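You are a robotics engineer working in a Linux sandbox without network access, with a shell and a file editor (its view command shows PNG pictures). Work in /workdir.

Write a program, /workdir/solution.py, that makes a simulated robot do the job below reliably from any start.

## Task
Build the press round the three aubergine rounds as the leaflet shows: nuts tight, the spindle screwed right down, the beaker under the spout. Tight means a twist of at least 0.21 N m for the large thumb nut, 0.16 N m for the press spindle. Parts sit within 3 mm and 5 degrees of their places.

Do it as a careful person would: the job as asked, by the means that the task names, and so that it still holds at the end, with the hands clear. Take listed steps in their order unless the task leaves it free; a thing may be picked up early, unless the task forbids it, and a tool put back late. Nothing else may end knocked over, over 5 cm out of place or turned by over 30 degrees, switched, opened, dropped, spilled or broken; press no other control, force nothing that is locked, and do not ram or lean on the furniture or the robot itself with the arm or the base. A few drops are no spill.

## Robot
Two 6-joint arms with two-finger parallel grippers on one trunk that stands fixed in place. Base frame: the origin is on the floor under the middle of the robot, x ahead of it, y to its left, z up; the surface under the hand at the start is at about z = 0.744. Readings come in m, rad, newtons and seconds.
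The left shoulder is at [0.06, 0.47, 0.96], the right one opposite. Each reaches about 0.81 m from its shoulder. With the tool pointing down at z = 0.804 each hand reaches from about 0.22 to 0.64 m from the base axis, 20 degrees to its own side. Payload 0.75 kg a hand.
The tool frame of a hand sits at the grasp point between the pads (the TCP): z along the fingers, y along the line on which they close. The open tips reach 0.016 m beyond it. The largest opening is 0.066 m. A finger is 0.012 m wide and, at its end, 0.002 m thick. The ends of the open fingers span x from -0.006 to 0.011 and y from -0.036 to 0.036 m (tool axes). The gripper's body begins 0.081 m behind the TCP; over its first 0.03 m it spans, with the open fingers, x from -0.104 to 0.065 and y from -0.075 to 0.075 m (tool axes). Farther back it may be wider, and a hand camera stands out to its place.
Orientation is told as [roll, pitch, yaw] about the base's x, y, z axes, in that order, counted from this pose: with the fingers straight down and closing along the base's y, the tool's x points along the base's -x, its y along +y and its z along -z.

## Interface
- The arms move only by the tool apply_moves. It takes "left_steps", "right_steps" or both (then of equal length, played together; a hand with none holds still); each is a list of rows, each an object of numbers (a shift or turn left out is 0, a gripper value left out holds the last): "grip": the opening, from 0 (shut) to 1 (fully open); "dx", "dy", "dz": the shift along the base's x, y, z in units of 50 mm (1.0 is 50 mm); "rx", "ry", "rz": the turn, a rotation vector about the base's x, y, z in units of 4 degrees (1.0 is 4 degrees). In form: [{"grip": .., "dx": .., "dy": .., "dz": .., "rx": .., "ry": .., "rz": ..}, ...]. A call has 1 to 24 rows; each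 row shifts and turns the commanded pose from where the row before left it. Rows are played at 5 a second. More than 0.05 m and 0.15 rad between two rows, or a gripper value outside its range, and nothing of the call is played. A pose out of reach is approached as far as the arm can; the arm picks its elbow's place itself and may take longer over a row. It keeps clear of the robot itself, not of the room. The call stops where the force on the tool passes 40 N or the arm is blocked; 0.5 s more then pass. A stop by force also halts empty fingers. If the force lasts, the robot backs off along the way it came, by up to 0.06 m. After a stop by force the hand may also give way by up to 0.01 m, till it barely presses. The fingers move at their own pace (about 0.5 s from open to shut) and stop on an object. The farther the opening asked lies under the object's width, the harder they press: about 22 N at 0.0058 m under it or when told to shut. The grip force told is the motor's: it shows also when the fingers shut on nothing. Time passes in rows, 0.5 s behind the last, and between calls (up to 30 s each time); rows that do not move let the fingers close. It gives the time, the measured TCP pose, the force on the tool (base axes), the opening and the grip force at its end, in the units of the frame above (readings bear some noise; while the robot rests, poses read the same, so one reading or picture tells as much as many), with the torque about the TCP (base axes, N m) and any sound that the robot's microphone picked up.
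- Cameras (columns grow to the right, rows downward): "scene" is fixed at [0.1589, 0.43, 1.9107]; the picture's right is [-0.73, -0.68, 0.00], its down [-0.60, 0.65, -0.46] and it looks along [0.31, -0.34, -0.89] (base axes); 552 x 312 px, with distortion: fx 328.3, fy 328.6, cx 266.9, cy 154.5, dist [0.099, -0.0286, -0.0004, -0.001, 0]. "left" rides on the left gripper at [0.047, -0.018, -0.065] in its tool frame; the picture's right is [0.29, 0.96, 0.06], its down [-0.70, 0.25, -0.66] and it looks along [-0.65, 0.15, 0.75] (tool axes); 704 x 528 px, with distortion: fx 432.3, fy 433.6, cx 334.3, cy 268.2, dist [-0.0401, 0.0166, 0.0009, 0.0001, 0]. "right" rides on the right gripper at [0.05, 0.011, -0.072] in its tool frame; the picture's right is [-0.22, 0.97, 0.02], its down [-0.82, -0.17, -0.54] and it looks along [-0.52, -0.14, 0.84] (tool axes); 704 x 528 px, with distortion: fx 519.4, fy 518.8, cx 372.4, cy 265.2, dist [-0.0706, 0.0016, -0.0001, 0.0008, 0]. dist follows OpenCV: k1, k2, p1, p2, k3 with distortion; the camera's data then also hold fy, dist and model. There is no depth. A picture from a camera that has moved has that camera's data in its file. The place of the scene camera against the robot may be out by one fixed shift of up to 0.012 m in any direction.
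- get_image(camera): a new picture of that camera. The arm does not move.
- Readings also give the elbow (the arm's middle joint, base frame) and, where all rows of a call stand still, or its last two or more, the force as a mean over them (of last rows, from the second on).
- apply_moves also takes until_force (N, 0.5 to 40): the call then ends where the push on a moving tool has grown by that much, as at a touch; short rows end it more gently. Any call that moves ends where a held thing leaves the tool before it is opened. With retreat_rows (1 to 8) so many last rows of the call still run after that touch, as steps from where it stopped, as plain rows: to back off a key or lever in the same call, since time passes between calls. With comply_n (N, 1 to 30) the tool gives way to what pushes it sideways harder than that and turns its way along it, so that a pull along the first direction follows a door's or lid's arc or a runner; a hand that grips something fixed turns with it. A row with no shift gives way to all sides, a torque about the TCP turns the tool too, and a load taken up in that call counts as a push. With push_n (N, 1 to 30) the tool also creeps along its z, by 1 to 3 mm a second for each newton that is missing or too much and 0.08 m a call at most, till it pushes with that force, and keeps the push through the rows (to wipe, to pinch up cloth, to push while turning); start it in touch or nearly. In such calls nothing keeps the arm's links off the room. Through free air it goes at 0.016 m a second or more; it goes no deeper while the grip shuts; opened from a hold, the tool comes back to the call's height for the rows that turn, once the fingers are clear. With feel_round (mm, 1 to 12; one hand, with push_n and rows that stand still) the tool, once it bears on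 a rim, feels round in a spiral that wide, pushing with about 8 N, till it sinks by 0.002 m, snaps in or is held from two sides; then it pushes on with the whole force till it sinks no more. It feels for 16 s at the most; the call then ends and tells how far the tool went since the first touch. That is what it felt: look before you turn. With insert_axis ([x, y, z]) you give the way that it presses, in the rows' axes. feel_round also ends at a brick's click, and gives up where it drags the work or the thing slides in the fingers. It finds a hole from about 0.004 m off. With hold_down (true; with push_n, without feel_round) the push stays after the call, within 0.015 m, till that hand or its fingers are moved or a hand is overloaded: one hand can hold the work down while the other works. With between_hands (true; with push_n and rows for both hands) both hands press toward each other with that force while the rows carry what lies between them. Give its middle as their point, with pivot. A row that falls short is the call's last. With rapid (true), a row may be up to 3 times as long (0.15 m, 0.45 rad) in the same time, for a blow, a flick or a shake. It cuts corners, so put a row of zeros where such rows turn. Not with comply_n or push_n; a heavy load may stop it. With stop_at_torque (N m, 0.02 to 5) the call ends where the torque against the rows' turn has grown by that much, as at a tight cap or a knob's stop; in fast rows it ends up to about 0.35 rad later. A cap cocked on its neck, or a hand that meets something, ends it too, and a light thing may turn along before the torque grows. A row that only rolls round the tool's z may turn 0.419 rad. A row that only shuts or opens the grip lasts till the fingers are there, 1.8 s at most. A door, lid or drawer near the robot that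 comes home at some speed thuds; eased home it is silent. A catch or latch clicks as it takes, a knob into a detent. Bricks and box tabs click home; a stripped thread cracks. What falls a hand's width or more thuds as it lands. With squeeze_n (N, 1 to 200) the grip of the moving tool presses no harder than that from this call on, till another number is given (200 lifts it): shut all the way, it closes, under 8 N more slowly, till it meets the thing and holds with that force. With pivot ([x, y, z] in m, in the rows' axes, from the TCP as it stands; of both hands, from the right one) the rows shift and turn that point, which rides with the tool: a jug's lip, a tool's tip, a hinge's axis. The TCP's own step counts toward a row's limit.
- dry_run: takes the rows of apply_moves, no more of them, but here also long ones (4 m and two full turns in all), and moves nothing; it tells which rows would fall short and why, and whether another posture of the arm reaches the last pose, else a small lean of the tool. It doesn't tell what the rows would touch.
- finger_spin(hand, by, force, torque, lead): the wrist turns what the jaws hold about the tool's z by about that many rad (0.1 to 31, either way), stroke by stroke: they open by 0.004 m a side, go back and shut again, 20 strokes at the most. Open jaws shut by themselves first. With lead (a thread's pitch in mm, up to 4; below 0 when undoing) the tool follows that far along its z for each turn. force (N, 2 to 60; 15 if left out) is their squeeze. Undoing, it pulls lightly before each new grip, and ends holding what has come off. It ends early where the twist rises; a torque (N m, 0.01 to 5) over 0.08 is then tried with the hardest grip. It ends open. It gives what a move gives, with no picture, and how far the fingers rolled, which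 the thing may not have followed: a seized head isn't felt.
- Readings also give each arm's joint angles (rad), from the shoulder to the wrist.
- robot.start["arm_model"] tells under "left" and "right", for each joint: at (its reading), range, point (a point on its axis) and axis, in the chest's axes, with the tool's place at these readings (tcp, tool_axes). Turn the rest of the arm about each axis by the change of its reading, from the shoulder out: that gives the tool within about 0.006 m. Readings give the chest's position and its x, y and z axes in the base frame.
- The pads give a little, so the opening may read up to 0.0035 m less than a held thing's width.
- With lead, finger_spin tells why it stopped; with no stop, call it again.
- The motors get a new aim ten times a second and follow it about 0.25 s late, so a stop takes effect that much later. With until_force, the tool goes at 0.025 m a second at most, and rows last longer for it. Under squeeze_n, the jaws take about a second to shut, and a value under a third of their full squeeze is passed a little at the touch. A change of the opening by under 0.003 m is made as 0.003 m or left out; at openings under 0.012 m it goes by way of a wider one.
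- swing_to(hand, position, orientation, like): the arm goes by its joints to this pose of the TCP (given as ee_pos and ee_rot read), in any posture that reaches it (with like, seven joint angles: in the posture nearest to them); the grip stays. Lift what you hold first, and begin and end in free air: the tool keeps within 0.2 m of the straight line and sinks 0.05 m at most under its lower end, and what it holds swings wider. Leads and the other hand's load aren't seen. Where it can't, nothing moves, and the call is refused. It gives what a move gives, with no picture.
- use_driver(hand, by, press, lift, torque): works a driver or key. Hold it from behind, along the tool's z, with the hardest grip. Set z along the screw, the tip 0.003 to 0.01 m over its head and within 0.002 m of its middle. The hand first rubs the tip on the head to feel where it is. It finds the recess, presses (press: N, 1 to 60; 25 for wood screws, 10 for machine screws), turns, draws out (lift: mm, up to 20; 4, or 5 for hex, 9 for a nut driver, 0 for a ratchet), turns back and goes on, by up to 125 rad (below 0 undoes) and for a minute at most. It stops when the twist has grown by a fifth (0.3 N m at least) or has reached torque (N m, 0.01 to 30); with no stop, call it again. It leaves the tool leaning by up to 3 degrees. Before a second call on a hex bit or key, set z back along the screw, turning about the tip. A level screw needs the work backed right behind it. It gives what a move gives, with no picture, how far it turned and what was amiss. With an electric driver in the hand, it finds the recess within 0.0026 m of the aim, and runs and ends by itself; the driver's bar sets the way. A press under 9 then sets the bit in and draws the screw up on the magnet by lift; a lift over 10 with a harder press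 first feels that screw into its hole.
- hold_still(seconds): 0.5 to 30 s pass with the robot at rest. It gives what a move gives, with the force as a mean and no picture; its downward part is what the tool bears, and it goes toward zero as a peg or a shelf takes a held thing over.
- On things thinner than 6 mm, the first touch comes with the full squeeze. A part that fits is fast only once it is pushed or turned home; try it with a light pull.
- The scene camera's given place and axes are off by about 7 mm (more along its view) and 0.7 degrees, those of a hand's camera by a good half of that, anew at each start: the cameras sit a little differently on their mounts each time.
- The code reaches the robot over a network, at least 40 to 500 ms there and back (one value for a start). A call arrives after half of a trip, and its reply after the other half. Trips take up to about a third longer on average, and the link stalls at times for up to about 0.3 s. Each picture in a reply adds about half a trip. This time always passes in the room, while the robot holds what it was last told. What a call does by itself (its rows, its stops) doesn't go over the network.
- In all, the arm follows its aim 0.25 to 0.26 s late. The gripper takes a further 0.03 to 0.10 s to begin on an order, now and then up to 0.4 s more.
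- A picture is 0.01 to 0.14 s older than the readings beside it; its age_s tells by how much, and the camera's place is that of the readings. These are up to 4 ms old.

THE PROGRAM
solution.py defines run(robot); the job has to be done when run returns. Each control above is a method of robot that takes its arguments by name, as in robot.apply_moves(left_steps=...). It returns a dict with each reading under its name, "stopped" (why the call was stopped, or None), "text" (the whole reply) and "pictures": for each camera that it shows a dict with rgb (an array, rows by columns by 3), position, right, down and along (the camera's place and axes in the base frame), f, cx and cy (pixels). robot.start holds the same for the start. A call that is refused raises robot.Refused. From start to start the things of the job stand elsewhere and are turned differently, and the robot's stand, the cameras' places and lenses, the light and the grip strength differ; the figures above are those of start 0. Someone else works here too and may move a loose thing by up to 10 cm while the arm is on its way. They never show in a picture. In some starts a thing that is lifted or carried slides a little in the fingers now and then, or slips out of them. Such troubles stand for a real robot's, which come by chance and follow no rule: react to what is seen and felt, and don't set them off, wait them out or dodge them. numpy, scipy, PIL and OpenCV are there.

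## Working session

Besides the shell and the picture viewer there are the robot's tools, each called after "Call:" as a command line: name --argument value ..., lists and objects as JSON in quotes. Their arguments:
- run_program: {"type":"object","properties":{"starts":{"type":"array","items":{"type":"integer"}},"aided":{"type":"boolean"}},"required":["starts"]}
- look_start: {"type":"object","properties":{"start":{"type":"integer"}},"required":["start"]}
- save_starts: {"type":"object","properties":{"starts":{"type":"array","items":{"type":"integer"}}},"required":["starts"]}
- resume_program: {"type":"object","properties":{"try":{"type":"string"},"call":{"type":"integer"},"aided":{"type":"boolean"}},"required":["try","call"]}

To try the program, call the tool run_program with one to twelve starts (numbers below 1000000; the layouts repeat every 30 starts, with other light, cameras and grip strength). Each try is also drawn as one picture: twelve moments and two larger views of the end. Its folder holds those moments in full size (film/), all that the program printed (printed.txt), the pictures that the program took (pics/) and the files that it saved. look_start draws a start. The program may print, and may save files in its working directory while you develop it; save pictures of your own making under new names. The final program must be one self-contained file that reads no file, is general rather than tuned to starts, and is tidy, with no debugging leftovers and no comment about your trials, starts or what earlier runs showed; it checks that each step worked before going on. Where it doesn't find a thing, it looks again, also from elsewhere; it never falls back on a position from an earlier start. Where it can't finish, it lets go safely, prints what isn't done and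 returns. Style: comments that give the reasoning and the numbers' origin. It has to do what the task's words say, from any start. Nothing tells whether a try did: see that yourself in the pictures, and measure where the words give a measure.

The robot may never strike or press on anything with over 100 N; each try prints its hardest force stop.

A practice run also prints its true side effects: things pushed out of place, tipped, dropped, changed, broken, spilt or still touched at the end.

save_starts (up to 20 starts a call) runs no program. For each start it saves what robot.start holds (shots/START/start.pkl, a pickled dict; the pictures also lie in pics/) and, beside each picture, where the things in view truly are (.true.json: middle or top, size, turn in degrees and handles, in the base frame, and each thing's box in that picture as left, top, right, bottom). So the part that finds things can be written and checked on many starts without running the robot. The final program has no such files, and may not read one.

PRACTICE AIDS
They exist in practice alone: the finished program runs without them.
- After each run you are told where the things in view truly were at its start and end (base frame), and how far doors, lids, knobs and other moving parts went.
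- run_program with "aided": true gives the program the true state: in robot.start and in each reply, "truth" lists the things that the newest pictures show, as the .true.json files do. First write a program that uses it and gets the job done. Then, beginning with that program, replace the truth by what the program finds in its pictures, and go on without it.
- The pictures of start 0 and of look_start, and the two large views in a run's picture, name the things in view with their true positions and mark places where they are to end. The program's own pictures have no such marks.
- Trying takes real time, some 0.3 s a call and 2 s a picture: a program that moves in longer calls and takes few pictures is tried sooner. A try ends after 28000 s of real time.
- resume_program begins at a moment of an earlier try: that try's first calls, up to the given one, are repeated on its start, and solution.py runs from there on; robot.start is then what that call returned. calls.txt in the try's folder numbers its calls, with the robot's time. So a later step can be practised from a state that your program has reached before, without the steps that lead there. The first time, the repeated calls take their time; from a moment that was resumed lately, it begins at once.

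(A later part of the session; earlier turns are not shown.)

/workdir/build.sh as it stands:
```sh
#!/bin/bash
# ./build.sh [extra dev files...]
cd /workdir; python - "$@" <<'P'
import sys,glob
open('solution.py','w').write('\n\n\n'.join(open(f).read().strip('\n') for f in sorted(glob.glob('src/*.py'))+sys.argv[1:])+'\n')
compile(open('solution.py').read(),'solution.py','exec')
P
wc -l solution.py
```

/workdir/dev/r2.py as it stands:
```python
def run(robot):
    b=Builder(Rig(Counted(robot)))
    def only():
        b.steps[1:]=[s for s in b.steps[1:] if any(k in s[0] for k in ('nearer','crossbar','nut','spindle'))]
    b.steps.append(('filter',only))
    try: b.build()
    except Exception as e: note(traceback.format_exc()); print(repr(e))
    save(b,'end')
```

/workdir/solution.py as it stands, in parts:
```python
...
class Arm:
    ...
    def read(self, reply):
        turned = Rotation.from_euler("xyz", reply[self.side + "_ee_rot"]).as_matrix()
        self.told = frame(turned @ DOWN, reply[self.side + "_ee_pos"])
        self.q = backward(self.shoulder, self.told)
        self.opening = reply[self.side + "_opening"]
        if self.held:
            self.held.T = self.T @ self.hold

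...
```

```bash
cd /workdir && cat src/70_bench.py
```

```text
# ---------------------------------------------------------------- knowing what is where

BOARD_HEIGHT = 0.755        # a first guess; the pictures give the true one
PARKED = np.array([0.27, 0.55, 1.08])


def lattice(x, y, z):
    """Points all over a level rectangle."""
    return np.array([(a, b, z) for a in np.linspace(*x, 10) for b in np.linspace(*y, 10)])


class Bench:
    """The robot's picture of the table, and the looking that keeps it true."""

    def __init__(self, rig):
        self.rig = rig
        self.parts = []
        self.press = Body(base_shape(0.96), shift(0.55, 0, BOARD_HEIGHT))
        self.board = Body(Shape(), self.press.T)
        self.beam = Body(Shape().block((0, 170), (-800, 800), (0, 840)), np.eye(4))
        self.unknown = [Body(Shape().block((350, 950), (-700, 800), (0, 1000)), np.eye(4))]

    @property
    def table(self):
        return self.board.T[2, 3] - BOARD * self.board.shape.mm

    @property
    def bodies(self):
        return [self.board, self.press, *self.parts]

    @property
    def built(self):
        return [self.press, *[part for part in self.parts if part.place is not None]]

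    def around(self, point, reach=0.2):
        return [self.board, self.press, *[part for part in self.parts if norm(part.middle - point) < reach]]

    def heights(self, without=None, extra=()):
        return Heights([b for b in (*self.bodies, self.beam, *self.unknown, *extra) if b is not without], self.table)

    def room_for(self, arm):
        return Room(arm, self.heights(arm.held))

    def move(self, arm, T, room=None):
        goal = arm.joints(T)
        path = leeway(goal) > -0.05 and (room or self.room_for(arm)).route(goal)
        if not path:
            raise Mishap(f"the {arm.side} arm has no way to get there")
        if not arm.follow(path):
            raise Mishap(f"the {arm.side} arm was stopped on its way")

    def park(self, arm):
        home = frame(DOWN, PARKED * [1, arm.sign, 1])
        if norm(gap(home, arm.T)[:3]) > 0.03:
            self.move(arm, home)

    def ready_to_look(self, arm):
        """Open the fingers, which would fill the picture. Returns the arm's room."""
        if arm.opening < WIDEST - 2 * MM:
            if self.heights().clearance(arm.T[None], np.concatenate(hand_points(66)))[0] < 6:
                self.park(arm)
            arm.grip(WIDEST)
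        return self.room_for(arm)

    def inspect(self, arm, points, distances, slope, without=None, then=None):
        """Pictures that show the points from about these distances, and from different sides.

        slope is how steeply they should look down; the last one is taken near the tool pose `then`.
        """
        target, room = points.mean(0), self.ready_to_look(arm)
        poses, eyes = room.viewpoints([target], min(distances))
        unseen = ~arm.view.shows((points - poses[:, None, :3, 3]) @ poses[:, :3, :3])
        for body in (*self.around(target), arm.other.body()):
            if body is not without:
                there = inv(body.T)
                unseen |= np.array([body.shape.hides(put(there, eyes), point, -MM) for point in put(there, points)]).T
        q, ways = arm.joints(poses), unit(target - eyes)
        cost = 4 * unseen.mean(1) + 2 * (np.arcsin(-ways[:, 2]) - slope) ** 2 + 0.1 * q[:, 3] ** 2
        pictures = []
        for distance in distances:
            travel = abs(q - arm.q).max(1)
            if then is not None:
                travel = travel * (len(pictures) == 0) + 2 * abs(q - arm.joints(then)).max(1)
            best = (cost + 8 * abs(norm(target - eyes) - distance) + 0.35 * travel + 0.2 * (travel > 0.01)).argmin()
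            if abs(q[best] - arm.q).max() > 0.01:
                self.move(arm, poses[best], room)
            pictures.append(arm.look())
            cost += 2.5 * np.exp(-(angle_between(ways, ways[best]) / 0.7) ** 2)
        return pictures

    def scan(self, arm, points, count):
        """So many pictures that between them show each point often, from steeply above and close by."""
        room = self.ready_to_look(arm)
        poses, eyes = room.viewpoints(points, 0.26)
        sights = eyes[:, None] - points
        worth = arm.view.shows((points - poses[:, None, :3, 3]) @ poses[:, :3, :3]) * unit(sights)[..., 2] ** 3
        worth *= np.minimum(0.3 / norm(sights), 1)
        wanted, chosen, pictures = np.ones(len(points)), [], []
        for _ in range(count):
            chosen.append((worth @ wanted).argmax())
            wanted *= 1 - 0.65 * worth[chosen[-1]]
            worth[norm(eyes - eyes[chosen[-1]]) < 0.07] *= 0.2
        while chosen:
            chosen.sort(key=lambda k: -abs(arm.joints(poses[k]) - arm.q).max())
            self.move(arm, poses[chosen.pop()], room)
            pictures.append(arm.look())
        return pictures

    def set_press(self, T):
        for part in self.built[1:]:
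            part.T = T @ inv(self.press.T) @ part.T
        self.press.T = T

    def register(self, pictures, slides=(1, 4)):
        """Fit the pictures to the press, which may have slid by so many mm on its board. Tells whether it shows."""
        others = self.around(self.press.T[:3, 3] + 0.1 * UP, 0.3)[2:]
        for slide in slides:
            seen, spread = Body(self.press.shape, self.press.T), doubt((slide, slide, 0.05), (0.01, 0.01, 0.4 * slide))
            search(pictures, seen, spread + doubt(0.7, 0.05), others, 1500 + 400 * slide)
            priors = {seen: (self.press.T, spread), **{picture: (picture.T, doubt(0.7, 0.15)) for picture in pictures}}
            refine(pictures, [seen], priors, others)
            note("press", gap(seen.T, self.press.T) * 1000, [agreement([p], seen, others)[0] for p in pictures], *[gap(p.T, priors[p][0]) * 1000 for p in pictures])
            if agreement(pictures, seen, others)[0] > 0.3:
                self.set_press(seen.T)
                return True
            for picture in pictures:
                picture.T = priors[picture][0]
        return False

    def find_press(self, arm, slides):
        points = put(self.press.T, np.array([(*p, z) for p in ngon(6, 68) for z in (12, 74)]) * self.press.shape.mm)
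        if not self.register(self.inspect(arm, points, [0.25, 0.25], 55 * DEG), slides):
            raise Mishap("the press is not to be seen")

    def view_press(self, arm):
        """Pictures of the press in postures that differ enough to tell the arm's faults apart."""
        ahead, pictures = heading(self.press.T[:3, 3] - arm.shoulder), []
        room = self.room_for(arm)
        for toward, back, height, lean, roll in (
                (ahead, 0.22, 1.08, 0, 0), (ahead, 0.17, 0.97, 15, 0), (0, 0.17, 0.97, 15, 0),
                (ahead / 2, 0.2, 0.93, 30, 0), (-1.2 * arm.sign, 0.2, 1.0, 20, 0),
                (ahead, 0.13, 1.08, 25, 70), (ahead, 0.16, 1.08, 25, -50)):
            T = frame(leaned(toward, lean * DEG, roll * arm.sign * DEG), self.press.T[:3, 3] * [1, 1, 0] + height * UP)
            T = shift(*-back * about(2, toward)[:, 0]) @ T
            while arm.joints(T)[2] < LOWEST[2] + 0.17:
                T = shift(*-5 * MM * about(2, ahead)[:, 0]) @ T
            self.move(arm, arm.true_pose(np.clip(arm.joints(T), LOWEST, HIGHEST)), room)
            pictures.append(arm.look())
        self.park(arm)
        arm.find_mount(pictures)
        return pictures

    def calibrate(self, tray):
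        """Learn the arms' faults and the kit's scale from the press, whose tray should be at that point."""
        self.press.T = self.board.T = shift(*tray[:2], BOARD_HEIGHT)
        # Till they are found, the parts, the press and the leaflet get a wide berth.
        berth = Shape().block((-190, 300), (-600, 600), (0, 118)).block((-40, 40), (-125, 125), (0, 245))
        self.unknown = [Body(berth.block((190, 400), (-280, 280), (0, 330)), self.press.T)]
        pictures = [picture for arm in self.rig.arms for picture in self.view_press(arm)]
        scale = 0.96
        for spread in (doubt(17, (2, 2, 4)), doubt(2, 0.7)):
            sightings, scores = [], []
            for picture in pictures:
                picture.arm.place_camera(picture)
                seen = Body(self.press.shape, self.press.T)
                search([picture], seen, spread, tries=10000)
                search([picture], seen, 0.3 * spread)
                information = refine([picture], [seen], {seen: (self.press.T, doubt(30, 5))})
                sightings.append((picture, inv(picture.T) @ seen.T, information))
                scores.append(agreement([picture], seen)[0])
            scale *= fit_faults(self.rig.arms, self.press, sightings)
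            self.press.shape = base_shape(scale)
            note("calibrated", scale, np.array(scores), self.press.T[:3, 3])
        self.board, self.kinds = Body(board_shape(scale), self.press.T), leaflet(scale)
        self.unknown = [Body(Shape().block((-190, 230), (-600, 600), (0, 108)), self.press.T)]
        return np.median(scores) > 0.4

    def survey(self):
        arms = self.rig.arms
        self.rig.play({arm: arm.line(frame(DOWN, [*arm.T[:2, 3], PARKED[2]]), 0.03) for arm in arms}, touching=True)
        for arm in sorted(arms, key=lambda arm: -arm.sign * arm.T[1, 3]):
            self.park(arm)
        for arm in (None, *arms):
            if arm:
                self.move(arm, frame(leaned(-0.6 * arm.sign, 0), (0.33, 0.2 * arm.sign, 1.1)))
            if self.calibrate(red_ring(arm.look() if arm else self.rig.scene(), BOARD_HEIGHT + 0.065)):
                break
        else:
            raise Mishap("the press's base is not to be seen")
        for arm in arms:
            # Each arm takes its half of the board and the table round it; the tall parts stand in front.
            points = np.r_[lattice((-160, 270), (90, 540), 5), lattice((-140, 20), (140, 410), 100)]
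            points = put(self.board.T, points * [1, arm.sign, 1] * self.board.shape.mm)
            pictures = self.scan(arm, points, 12)
            self.park(arm)
            match(pictures[::2], self.board, doubt((2, 2, 0.05), (0.01, 0.01, 0.4)), [self.press])
            plan = Plan(pictures, points, [self.board, self.press])
            note("board", gap(self.board.T, self.press.T) * 1000)
            for kind in sorted(self.kinds, key=lambda kind: -kind.radius):
                if kind.side == arm.side:
                    self.discover(plan, kind)
        for kind in self.kinds:
            if self.missing(kind):
                self.hunt(kind)
        self.unknown = []

    def nearer_arm(self, point):
        return min(self.rig.arms, key=lambda arm: norm(point - arm.shoulder))

    def hunt(self, kind, near=None):
        """Look for a missing part, patch by patch, beginning where it was last known to be."""
        if near is None:
            near = put(self.board.T, [0.1, 0.3 if kind.side == "left" else -0.3, 0])
        across = [(x, y) for x in (0.3, 0.5, 0.7) for y in self.board.T[1, 3] + np.arange(-0.5, 0.51, 0.2)]
        for x, y in [near[:2], *sorted(np.array(across), key=lambda centre: norm(centre - near[:2]))]:
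            points = lattice((x - 0.12, x + 0.12), (y - 0.12, y + 0.12), self.board.T[2, 3])
            points[::2] += 2 * kind.middle
            arm = self.nearer_arm(points.mean(0))
            self.park(arm.other)
            plan = Plan(self.scan(arm, points, 5), points, [self.board, self.press])
            self.discover(plan, kind)
            self.discover(plan, kind, self.press.T[2, 3] + np.multiply((10.4, 16, FLOOR), self.press.shape.mm))
            note("hunted", x, y, self.missing(kind), show=(plan.pictures, [p for p in self.parts if p.kind is kind], []))
            if not self.missing(kind):
                return
        raise Mishap(f"a {kind.name} is not to be found")

    def missing(self, kind):
        return len(kind.places) - sum(part.kind is kind for part in self.parts)

    def settle(self, part):
        """Stand the part on what is just under it: pictures from above tell its height least well."""
        heights = self.heights(part)
        points = put(part.T, np.concatenate(part.shape.corners))
        gaps = points[:, 2] - heights.map[heights.cells(points)]
        gaps = gaps[abs(gaps) < 5 * MM]
        if len(gaps):
            part.T = shift(z=-gaps.min() - 0.5 * MM) @ part.T

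    def drafts(self, plan, kind, rests, count, ledges=()):
        """The likeliest parts of a kind in the plan, on the ledges or else on the table or the board, best first."""
        grounds = ledges if len(ledges) else np.linspace(self.table, self.board.T[2, 3], 3)
        drawn = ((score, Part(kind, T)) for score, T in plan.guesses(kind, rests, grounds))
        found = []
        for score, part in itertools.islice((pair for pair in drawn if not self.overlaps(pair[1], 10 * MM)), count):
            pictures = [picture for picture in plan.pictures if picture.shows(put(part.T, kind.points)).mean() > 0.3]
            pictures = sorted(pictures, key=lambda picture: norm(picture.eye - part.middle))[:6]
            spread = doubt((2, 2, 3), (kind.rocks, kind.rocks, 8), lever=part.T[:3, 3] - part.middle)
            found.append((score + match(pictures, part, part.unsure(spread), self.around(part.middle), 800), part))
        note(kind.name, np.sort([score for score, _ in found])[::-1])
        return sorted(found, key=lambda pair: -pair[0])

    def discover(self, plan, kind, ledges=()):
        """Add the missing parts of a kind that the plan shows, lying in a usual way or else in any."""
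        for rests in (kind.rests[:kind.usual], kind.rests[kind.usual:]):
            if rests and self.missing(kind):
                for score, part in self.drafts(plan, kind, rests, (len(rests) + 1) * (self.missing(kind) + 2), ledges):
                    # True parts score 0.6 to 1.5, chance likenesses mostly under 0.5.
                    if score > 0.58 and self.missing(kind) and not self.overlaps(part, 4 * MM):
                        self.parts.append(part)
                        self.settle(part)

    def overlaps(self, part, lift):
        """Whether the part, even if it were so much higher, would lie within other things."""
        core = part.middle + 0.9 * (put(part.T, part.kind.points) - part.middle)
        inside = [body.shape.holds(put(inv(body.T), core + lift * UP)) for body in self.around(part.middle)]
        return np.any(inside, 0).mean() > 0.12
```

```bash
cd /workdir && cat src/50_arms.py src/60_room.py
```

```text
# ---------------------------------------------------------------- driving the arms

# Friction leaves each joint so far (rad) behind its aim, whichever way it last went; measured in small steps.
SLACK = np.array([2, 17, 7.5, 3, 4.5, 2.7]) / 1000
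# Each joint also sags by so much (rad) per m of the hand's lever, and the shoulder's slack grows with that lever.
SAG = np.array([0, 46, 16, 28, 25, 0]) / 1000
# How far an arm may be from its drawing: joint zeros, the shoulder's seat, the camera's seat (m, rad).
FAULT_SIZES = np.r_[20, 8, 6, 40, 40, 50, [1.5] * 3, [8] * 3, [0.6] * 3, [4] * 3] / 1000
FULL_SQUEEZE = 200


class Mishap(Exception):
    """A step went wrong in a way that another attempt may mend."""


class Lost(Mishap):
    def __init__(self, part):
        super().__init__(f"the {part.kind.name} is not where it was")
        self.part = part


class Arm:
    def __init__(self, rig, side):
        start = rig.robot.start
        self.rig, self.side = rig, side
        self.sign = 1 if side == "left" else -1
        self.shoulder = np.add(start["chest position"], start["arm_model"][side]["point"][1])
        self.faults = np.zeros(18)
        self.held = self.hold = None        # the part in the fingers, and its pose in the tool frame
        self.read(start)
        self.way, self.bias, self.slack = np.zeros(6), np.zeros(6), SLACK.copy()
        self.aim = self.q + self.lag(self.q)
        self.lag_doubt = np.diag(np.r_[[0.002] * 3, [0.005] * 3, 0.2 * SLACK, 0.15 * SLACK] ** 2)
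        self.told_mount = inv(self.told) @ Picture(start["pictures"][side]).T
        self.mount = self.told_mount

    def read(self, reply):
        turned = Rotation.from_euler("xyz", reply[self.side + "_ee_rot"]).as_matrix()
        self.told = frame(turned @ DOWN, reply[self.side + "_ee_pos"])
        self.q = backward(self.shoulder, self.told)
        self.opening = reply[self.side + "_opening"]
        if self.held:
            self.held.T = self.T @ self.hold

    @property
    def other(self):
        return self.rig.arms[self.sign > 0]

    def forearm(self, q):
        elbow, wrist, _ = links(self.shoulder, q + self.faults[:6])
        along = unit(wrist - elbow)
        across = unit(np.cross(UP, along))
        return frames(np.stack([along, across, np.cross(along, across)], -1), elbow)

    def body(self):
        shape = Shape().join(hand_shape(round(self.opening / MM)), self.T, 0)
        return Body(shape.join(forearm_shape(), self.forearm(self.q)), np.eye(4))

    def clouds(self, q):
        """For each posture, points all over the hand, its load and the forearm."""
        load = [put(self.hold, self.held.kind.points)] if self.held else []
        hand = np.concatenate([*hand_points(round(self.opening / MM))[:2], *load])
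        return np.concatenate([put(self.true_pose(q), hand), put(self.forearm(q), forearm_points())], 1)

    def true_pose(self, q, faults=None):
        faults = self.faults if faults is None else faults
        return nudged(shift(*self.shoulder), faults[6:12]) @ forward(0, q + faults[:6])

    def joints(self, T):
        return backward(0, inv(nudged(shift(*self.shoulder), self.faults[6:12])) @ T) - self.faults[:6]

    def camera(self, faults=None):
        """The camera in the tool frame."""
        return nudged(np.eye(4), (self.faults if faults is None else faults)[12:]) @ self.mount

    @property
    def T(self):
        return self.true_pose(self.q)

    def look(self):
        picture = Picture(self.rig.robot.get_image(camera=self.side)["pictures"][self.side])
        self.q = backward(self.shoulder, picture.T @ inv(self.told_mount))
        picture.arm, picture.q, picture.opening = self, self.q, self.opening
        picture.screens = [self.other.body()]
        return self.place_camera(picture)

    def place_camera(self, picture):
        tool = self.true_pose(picture.q)
        picture.T = tool @ self.camera()
        picture.cover(fingers_shape(picture.opening), tool)
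        return picture

    def find_mount(self, pictures):
        """The open fingers, dark in every picture, show where the camera truly sits."""
        light = np.percentile([picture.rgb.max(2) for picture in pictures], 75, axis=0)
        shadow = np.minimum(light, np.percentile(light, 22) + 60)
        data = self.rig.robot.start["pictures"][self.side]
        picture = Picture({**data, "rgb": np.dstack([shadow] * 3), "dist": np.zeros(5)})
        picture.T, picture.grain = self.told_mount, 1.5
        fingers, spread = Body(fingers_shape(WIDEST), np.eye(4)), doubt(4.5, 0.25)
        search([picture], fingers, spread, tries=12000)
        refine([picture], [fingers], {fingers: (np.eye(4), spread)}, reaches=(10, 6, 4, 3, 2))
        picture.T = self.mount = inv(fingers.T) @ self.told_mount
        picture.cover(fingers.shape, np.eye(4))
        self.view = picture         # tells which points of the tool frame the camera sees

    def lag(self, q):
        lever = joint_rates(q)[2]
        return self.bias + SAG * lever + self.way * self.slack * [1, 0.1 - 1.9 * lever[1], 1, 1, 1, 1]

    def aims(self, path):
        """What to ask of the joints so that they follow the path in spite of their friction."""
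        # A joint with next to nothing to do is left in the middle of its slack, where nothing stirs it.
        busy = abs(np.array(path) - self.q).max(0) > np.array([0.5, 0.6, 1, 2, 1.5, 2]) / 1000
        out, last, self.way = [], self.q, np.zeros(6)
        for q in path:
            moves = busy & (abs(q - last) > 0.0004)
            self.way = np.where(moves, np.sign(q - last), self.way)
            last = np.where(moves, q, last)
            out.append(np.clip(q + self.lag(q), *STOPS))
        return out

    def learn_lag(self, travel):
        """A Kalman filter for the commanded pose, the sag and the slack, after a move through free air.

        Each call lands some 0.5 mm off at random, and leaves the commanded pose 0.3 mm further astray.
        """
        to_joints = np.linalg.pinv(joint_rates(self.q))
        travel = min(travel, 1)
        self.lag_doubt += np.diag(np.r_[[0.0003] * 3, [0.0005] * 3, 0.4 * travel * SLACK, 0.15 * travel * SLACK] ** 2)
        seen = np.c_[-to_joints, np.eye(6), np.diag(self.way)]
        scatter = to_joints @ doubt(0.45, 0.14)
        noise = scatter @ scatter.T + np.diag((0.0005 + self.slack * (self.way == 0)) ** 2)
        gain = self.lag_doubt @ seen.T @ np.linalg.inv(seen @ self.lag_doubt @ seen.T + noise)
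        change = gain @ (self.aim - self.q - self.lag(self.q))
        self.lag_doubt -= gain @ seen @ self.lag_doubt
        self.aim = self.aim + to_joints @ change[:6]
        self.bias += change[6:12]
        self.slack = np.clip(self.slack + change[12:], 0.4 * SLACK, 1.8 * SLACK)

    def rows(self, aims):
        rows = []
        for aim in aims:
            for count in itertools.count(int(abs(aim - self.aim).max() / 0.25) + 1):
                q = np.linspace(self.aim, aim, count + 1)
                steps = tool_steps(q[:-1], q[1:])
                if row_shares(steps).max() < 0.99:
                    break
            rows += [dict(zip(("dx", "dy", "dz", "rx", "ry", "rz"), step))
                     for step in (steps / np.repeat([0.05, 4 * DEG], 3)).tolist()]
            self.aim = aim
        return rows

    def reset_aim(self):
        """A row that fell short leaves the commanded pose out of reach; swing_to sets it outright."""
        self.aim = np.clip(self.q, LOWEST, HIGHEST)
        T = forward(self.shoulder, self.aim)
        self.rig.call("swing_to", hand=self.side, position=T[:3, 3].tolist(),
                      orientation=Rotation.from_matrix(T[:3, :3] @ DOWN).as_euler("xyz").tolist(),
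                      like=np.insert(self.aim, 2, 0).tolist())

    def line(self, T, step, start=None):
        """Joints along the straight way to T, so far apart."""
        start = self.T if start is None else start
        whole = gap(T, start)
        count = int(max(norm(whole[:3]), 0.2 * norm(whole[3:])) / step) + 1
        return [self.joints(nudged(start, whole * k / count)) for k in range(1, count + 1)]

    def follow(self, path, **how):
        return self.rig.play({self: path}, **how)

    def go(self, T, step=0.012, **how):
        path = self.line(T, step)
        return self.follow(path + path[-1:], **how)

    def grip(self, width, squeeze=FULL_SQUEEZE):
        self.rig.call("apply_moves", **{self.side + "_steps": [{"grip": min(width / WIDEST, 1)}]}, squeeze_n=squeeze)


class Rig:
    def __init__(self, robot):
        self.robot = robot
        self.arms = self.left, self.right = Arm(self, "left"), Arm(self, "right")

    def call(self, control, **arguments):
        try:
            reply = self.reply = getattr(self.robot, control)(**arguments)
        except self.robot.Refused as refusal:
            raise Mishap(f"{control} was refused: {refusal}") from refusal
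        for arm in self.arms:
            arm.read(reply)
        return reply

    def play(self, paths, touching=False, **options):
        """Lead arms along joint paths together. Tells whether they got through without a stop."""
        before = {arm: arm.q for arm in paths}
        through = self.send({arm: arm.rows(arm.aims(path)) for arm, path in paths.items()}, **options)
        for arm in paths:
            trace(arm, paths[arm], touching, through)
            if through and not touching:
                arm.learn_lag(abs(arm.q - before[arm]).max())
        return through

    def send(self, rows, **options):
        length = max(map(len, rows.values()))
        for first in range(0, length, 24):
            reply = self.call("apply_moves", **options, **{
                arm.side + "_steps": (steps + [{"dx": 0.0}] * (length - len(steps)))[first:first + 24]
                for arm, steps in rows.items()})
            cut_short = reply["stopped"] or "out of reach" in reply["text"]
            for arm in rows if cut_short else ():
                arm.aim = arm.q.copy()
                arm.lag_doubt[:6, :6] += doubt(4, 0.6) ** 2
                if not reply["stopped"]:
                    note("SHORT", [k + str(v) for k, v in reply.items() if "out of reach" in k])
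                    arm.reset_aim()
            for arm in rows:
                if arm.held and (arm.opening < 0.6 * MM or "left the tool" in (reply["stopped"] or "")):
                    part, arm.held = arm.held, None
                    raise Lost(part)
            if cut_short:
                return False
        return True

    def scene(self):
        return Picture(self.robot.get_image(camera="scene")["pictures"]["scene"])


def fit_faults(arms, press, sightings):
    """Set both arms' faults and the press's pose so that all pictures agree. Returns the press's size factor.

    Each sighting is a picture, the press's pose in its camera's frame, and the information on that pose.
    """
    weights = []
    for picture, _, information in sightings:
        # Beside the picture's own noise, an arm's pose is good to 0.4 mm and 0.1 degrees at the camera.
        noise = doubt(0.4, 0.1, lever=press.T[:3, 3] - picture.eye)
        weights.append(np.linalg.inv(np.linalg.cholesky(noise @ noise.T + 6 * np.linalg.inv(information + np.eye(6)))))
    # The press stands level, and that fixes the frame.
    sizes = np.r_[0.03, 0.03, 0.03, 0.0001, 0.0001, 0.2, 0.05, FAULT_SIZES, FAULT_SIZES]

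    def misfits(x):
        x, out = x * sizes, []
        for (picture, seen, _), weight in zip(sightings, weights):
            faults = x[7:].reshape(2, -1)[arms.index(picture.arm)]
            camera = picture.arm.true_pose(picture.q, faults) @ picture.arm.camera(faults)
            out.append(weight @ gap(camera @ frame(seen[:3, :3], seen[:3, 3] * (1 + x[6])), nudged(press.T, x[:6])))
        return np.array(out)

    x = np.zeros(len(sizes))
    for tolerance in (100, 20, 6, 6, 6):
        now = misfits(x)
        trust = 1 / (1 + (norm(now)[:, None] / tolerance) ** 2)
        J = np.array([((misfits(x + 1e-4 * d) - now) * trust).ravel() for d in np.eye(len(x))]).T / 1e-4
        x -= np.linalg.solve(J.T @ J + np.eye(len(x)), J.T @ (now * trust).ravel() + x)
    x *= sizes
    press.T = nudged(press.T, x[:6])
    for arm, faults in zip(arms, x[7:].reshape(2, -1)):
        arm.faults = faults
    return 1 + x[6]
# ---------------------------------------------------------------- keeping clear

AROUND = unit(np.array([way for way in itertools.product((-1.0, 0, 1), repeat=3) if any(way)]))


def skin(solids, step):
    """Points all over the solids, which are given by their corners, about step apart."""
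    def between(a, b):
        return np.linspace(a, b, int(norm(b - a).max() / step * 1.5) + 2)

    points = []
    for corners in solids:
        low, high = np.split(corners, 2)
        for rings in (between(low, high), between(low, low.mean(0)), between(high, high.mean(0))):
            points.append(between(rings, np.roll(rings, 1, 1)).reshape(-1, 3))
    points = np.concatenate(solids + points)
    return points[np.unique(np.round(points / step), axis=0, return_index=True)[1]]


@cache
def hand_points(opening_mm):
    """Points in the tool frame: on the fingertips, sparsely on the rest of the hand, and densely on that."""
    solids = hand_shape(opening_mm).corners
    tips, fingers, body = solids[0:6:3], solids[1:3] + solids[4:6], solids[6:]
    return (np.concatenate([*tips, skin(tips, 5 * MM)]), np.r_[skin(fingers, 14 * MM), skin(body, 17 * MM)],
            np.concatenate([skin([solid], 7 * MM) for solid in fingers + body]))


@cache
def forearm_points():
    return skin(forearm_shape().corners, 30 * MM)


class Heights:
    """A map of how high things reach. A pose that clears it can also be come to from straight above."""
    CELL, CORNER, SIZE = 1.5 * MM, np.array([0.1, -0.7]), (570, 1000)
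    MARGINS = (0, 1.5, 3, 6, 12, 21)        # mm

    def __init__(self, bodies, ground):
        self.map = np.full(self.SIZE, ground, np.float32)
        for body in bodies:
            placed = Shape().join(body.shape, body.T, 0)
            for planes, corners in zip(placed.solids, placed.corners):
                self.stamp(planes, corners)

    def cells(self, points):
        index = ((points[..., :2] - self.CORNER) / self.CELL + 0.5).astype(np.int32)
        return tuple(np.clip(index[..., k], 0, self.SIZE[k] - 1) for k in (0, 1))

    def stamp(self, planes, corners):
        patch = tuple(slice(index.min(), index.max() + 1) for index in self.cells(corners))
        xy = np.moveaxis(np.mgrid[patch], 0, -1) * self.CELL + self.CORNER
        up = planes[:, 2] >= 0
        z = (planes[:, 3] + 0.3 * MM - xy @ planes[:, :2].T) / (planes[:, 2] + np.where(up, 1e-6, -1e-6))
        top = z[..., up].min(-1)
        self.map[patch] = np.maximum(self.map[patch], top * (top > z[..., ~up].max(-1)))

    @cached_property
    def grown(self):
        sizes = [2 * round(margin * MM / self.CELL) + 1 for margin in self.MARGINS]
        return np.dstack([cv2.dilate(self.map, cv2.getStructuringElement(cv2.MORPH_ELLIPSE, (size, size))) + margin * MM
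                          for size, margin in zip(sizes, self.MARGINS)])

    def margin(self, clouds):
        """For each cloud of points, the widest margin (mm) that it keeps; -1 where it touches."""
        return np.array([-1, *self.MARGINS])[(self.grown[self.cells(clouds)] < clouds[..., 2:]).all(-2).sum(-1)]

    def clearance(self, poses, points, denser=None):
        """The margin that the points keep at each pose. Where it is tight, the denser points decide."""
        batches = np.array_split(poses, len(poses) * len(points) // 100000 + 1)
        kept = np.concatenate([self.margin(put(T, points)) for T in batches])
        if denser is not None:
            tight = (0 <= kept) & (kept < self.MARGINS[-1])
            kept[tight] = self.clearance(poses[tight], denser)
        return kept


def sweep(a, b, pace):
    """Joints from a to b, a left out, in steps that take that share of a row."""
    q = np.linspace(a, b, 9)
    count = int(max(8 * row_shares(tool_steps(q[:-1], q[1:])).max(), abs(b - a).max() / 0.22) / pace) + 1
    return np.linspace(a, b, count + 1)[1:]


def eased(before, path):
    """The path with its last step drawn out, so that the arm catches up before it stops or turns a corner."""
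    last = [before, *path][-2]
    return [*path[:-1], *(path[-1] + (last - path[-1]) * k for k in (0.3, 0, 0))]


def raised(arm, q, lift):
    """The TCP so much higher: straight up if the joints allow, else tipped outward or drawn in a little."""
    T = shift(z=lift) @ arm.true_pose(q)
    outward, across, _ = about(2, q[0]).T
    tip, draw = (grid.ravel() for grid in np.meshgrid(np.arange(0, 1, 0.06), np.arange(0, 0.3, 0.01)))
    R = Rotation.from_rotvec(np.outer(-tip, across)).as_matrix() @ T[:3, :3]
    options = arm.joints(frames(R, T[:3, 3] - np.outer(draw, outward)))
    return options[(0.15 * tip + draw + 99 * np.maximum(min(leeway(q), 0.2) - leeway(options), 0)).argmin()]


class Room:
    """Where one arm can go with what it holds, among the things and the other arm."""

    def __init__(self, arm, heights):
        self.arm, self.heights = arm, heights
        other = arm.other
        # The robot itself keeps its wrists farther apart than their shapes need.
        self.other = cKDTree(np.r_[other.clouds(other.q[None])[0], links(other.shoulder, other.q)[1] + 0.06 * AROUND])
        # Both arms are known by scattered points, and may be 20 mm closer than these. If they are that close
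        # already, they still have to get apart.
        self.berth = min(20, self.apart(arm.clouds(arm.q[None]))[0] - 9)

    def apart(self, clouds):
        """How many mm each cloud keeps from the other arm, as far as it matters."""
        return self.other.query(clouds[:, ::2], distance_upper_bound=0.042)[0].min(1) / MM

    def margins(self, postures):
        out, dense = [], hand_points(round(self.arm.opening / MM))[2]
        for q in np.array_split(postures, len(postures) // 100 + 1):
            clouds = self.arm.clouds(q)
            kept = self.heights.margin(clouds)
            tight = (0 <= kept) & (kept < Heights.MARGINS[-1])
            kept[tight] = np.minimum(kept[tight], self.heights.clearance(self.arm.true_pose(q[tight]), dense))
            out.append(np.minimum(kept, np.maximum(self.apart(clouds) - self.berth, -1)))
        return np.concatenate(out)

    def escape(self, q, margin):
        """A straight way from q out to where the arm has that margin, which nowhere gets tighter."""
        arm = self.arm
        now = self.margins(q[None])[0]
        if now >= margin:
            return q[None]
        T, (outward, across, _) = arm.true_pose(q), about(2, q[0]).T
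        level = [-outward, across - outward, -across - outward, across, -across, outward]
        ways = [UP, UP - 0.3 * outward, -T[:3, 2], *[unit(way) + UP for way in level], *level]
        # A load that touches something may be threaded on it.
        for way in unit(np.array(ways[:1] if arm.held and now < 0 else ways)):
            path = arm.joints(frames(T[:3, :3], T[:3, 3] + np.outer(np.arange(0, 0.2, 0.005), way)))
            path = path[np.minimum.accumulate(leeway(path)) > min(leeway(q), 0) - 0.02]
            kept = self.margins(path)
            out = (kept >= margin).argmax()
            if out and kept[:out].min() >= min(now, 6) and (way[2] > 0.99 or (kept[8:out] >= 0).all()):
                return path[np.linspace(0, out, out // 4 + 2).astype(int)]

    def connect(self, start, goal, margin):
        """The corners of the shortest clear way between two postures, by way of higher and drawn-in ones."""
        def clear(a, b):
            between = sweep(a, b, margin / 70)
            return all(self.margins(q).min() >= margin for q in (between[::-5], between))

        if clear(start, goal):
            return [start, goal]
        ends, random = np.array([start, goal]), np.random.default_rng(0)
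        higher = [raised(self.arm, q, lift) for q in (*ends, ends.mean(0)) for lift in (0.03, 0.07, 0.13, 0.2, 0.3)]
        drawn_in = [np.r_[q[0], -0.3, 1.75, wrist] for q in ends for wrist in (q[3:], (0, 1.3, q[5]))]
        nodes = np.r_[ends, higher, drawn_in]
        nodes = np.r_[nodes, np.clip(random.choice(nodes, 50) + random.normal(0, 0.3, (50, 6)), LOWEST, HIGHEST)]
        nodes = nodes[self.margins(nodes) >= margin]
        lengths = norm((nodes - nodes[:, None]) * [1, 1, 1, 0.6, 0.6, 0.5]) + 0.2
        checked = set()
        for _ in range(150):
            way, toward = [0], dijkstra(lengths, indices=1, return_predecessors=True)[1]
            while way[-1] > 1 or way == [0]:
                way.append(toward[way[-1]])
            if way[-1] < 0:
                break
            for a, b in zip(way, way[1:]):
                if (a, b) not in checked and not clear(nodes[a], nodes[b]):
                    lengths[a, b] = lengths[b, a] = 0
                    break
                checked.add((a, b))
            else:
                return list(nodes[way])

    def unbend(self, q, goal, margin):
        """Corners by which to begin drawing in a nearly straight arm.

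        If its shoulder rose while its elbow bent, their friction would add up to a reading of 40 N and stop it.
        So the shoulder goes first, and a little too far.
        """
        bend = min(goal[2], 1.05) - q[2]
        if q[2] > 0.85 or bend < 0.15:
            return []
        up = q - [0, 0.5 * bend + 0.05, 0.005, 0, 0, 0]
        bent = np.maximum(up + [0, 0.01, bend, 0, -0.5 * bend * np.cos(q[3]), 0], LOWEST)
        return [up, bent] if self.margins(np.r_[sweep(q, up, 0.2), sweep(up, bent, 0.2)]).min() >= margin else []

    def route(self, goal):
        """A clear path of joints to the goal, if there is one. The less room, the slower."""
        for margin, pace in ((21, 0.88), (12, 0.5), (6, 0.25)):
            out, back = self.escape(self.arm.q, margin), self.escape(goal, margin)
            if out is None or back is None:
                continue
            first = [out[-1], *self.unbend(out[-1], goal, margin)]
            rest = self.connect(first[-1], back[-1], margin)
            if rest:
                path = list(out)
                for a, b in itertools.pairwise(first + rest[1:]):
                    path += eased(a, sweep(a, b, pace if min(a[2], b[2]) > 0.85 else 0.6 * pace))
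                return path[1:] + (eased(back[-1], back[-2::-1]) if len(back) > 1 else [])

    def viewpoints(self, targets, distance):
        """Clear poses from which one of the targets shows just past the fingertips, and the camera's place in each."""
        arm = self.arm
        eye = arm.camera()[:3, 3]
        sight = unit(np.array([0.016, 0, 0.016]) - eye)
        aside, lean, roll, far = (grid.ravel() for grid in np.meshgrid(
            np.arange(-60, 61, 30) * DEG, np.arange(-20, 61, 10) * DEG, np.arange(-160, 161, 40) * DEG,
            distance * np.array([1, 1.2, 1.45])))
        targets = np.random.default_rng(0).choice(targets, len(far))
        R = leaned(heading((targets - arm.shoulder).T) + aside, lean, roll)
        poses = frames(R, targets - R @ eye - far[:, None] * (R @ sight))
        poses = np.r_[poses[leeway(arm.joints(poses)) > 0.1], [arm.T]]
        poses = poses[(arm.joints(poses)[:, 2] > 0.75) & (self.margins(arm.joints(poses)) >= 21)]
        # The other hand needs room to go down with its load, and up again.
        for sink in (-0.03, 0.04, 0.08, 0.12) if arm.other.held else ():
            poses = poses[self.apart(arm.clouds(arm.joints(poses))[:, ::3] + sink * UP) > 30]
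        if not len(poses):
            raise Mishap("there is no place to look from")
        return poses, (poses @ np.r_[eye, 1])[:, :3]
```

```bash
cd /workdir && ./build.sh dev/h.py dev/r2.py && python - <<'P'
import ast,sys,builtins
src=open('solution.py').read()
t=ast.parse(src)
g={}
import os
os.chdir('tmp')
exec(compile(src,'s','exec'),g)
import symtable
def walk(st):
    for s in st.get_symbols():
        if s.is_global() and s.is_referenced() and s.get_name() not in g and not hasattr(builtins,s.get_name()): print('undefined',st.get_name(),s.get_name())
    for c in st.get_children(): walk(c)
walk(symtable.symtable(src,'s','exec'))
P
df -h /workdir | tail -1; du -sh runs
```

```text
2349 solution.py
undefined top way
/dev/vda        252G  7.6G   74G  10% /
6.0G	runs
```

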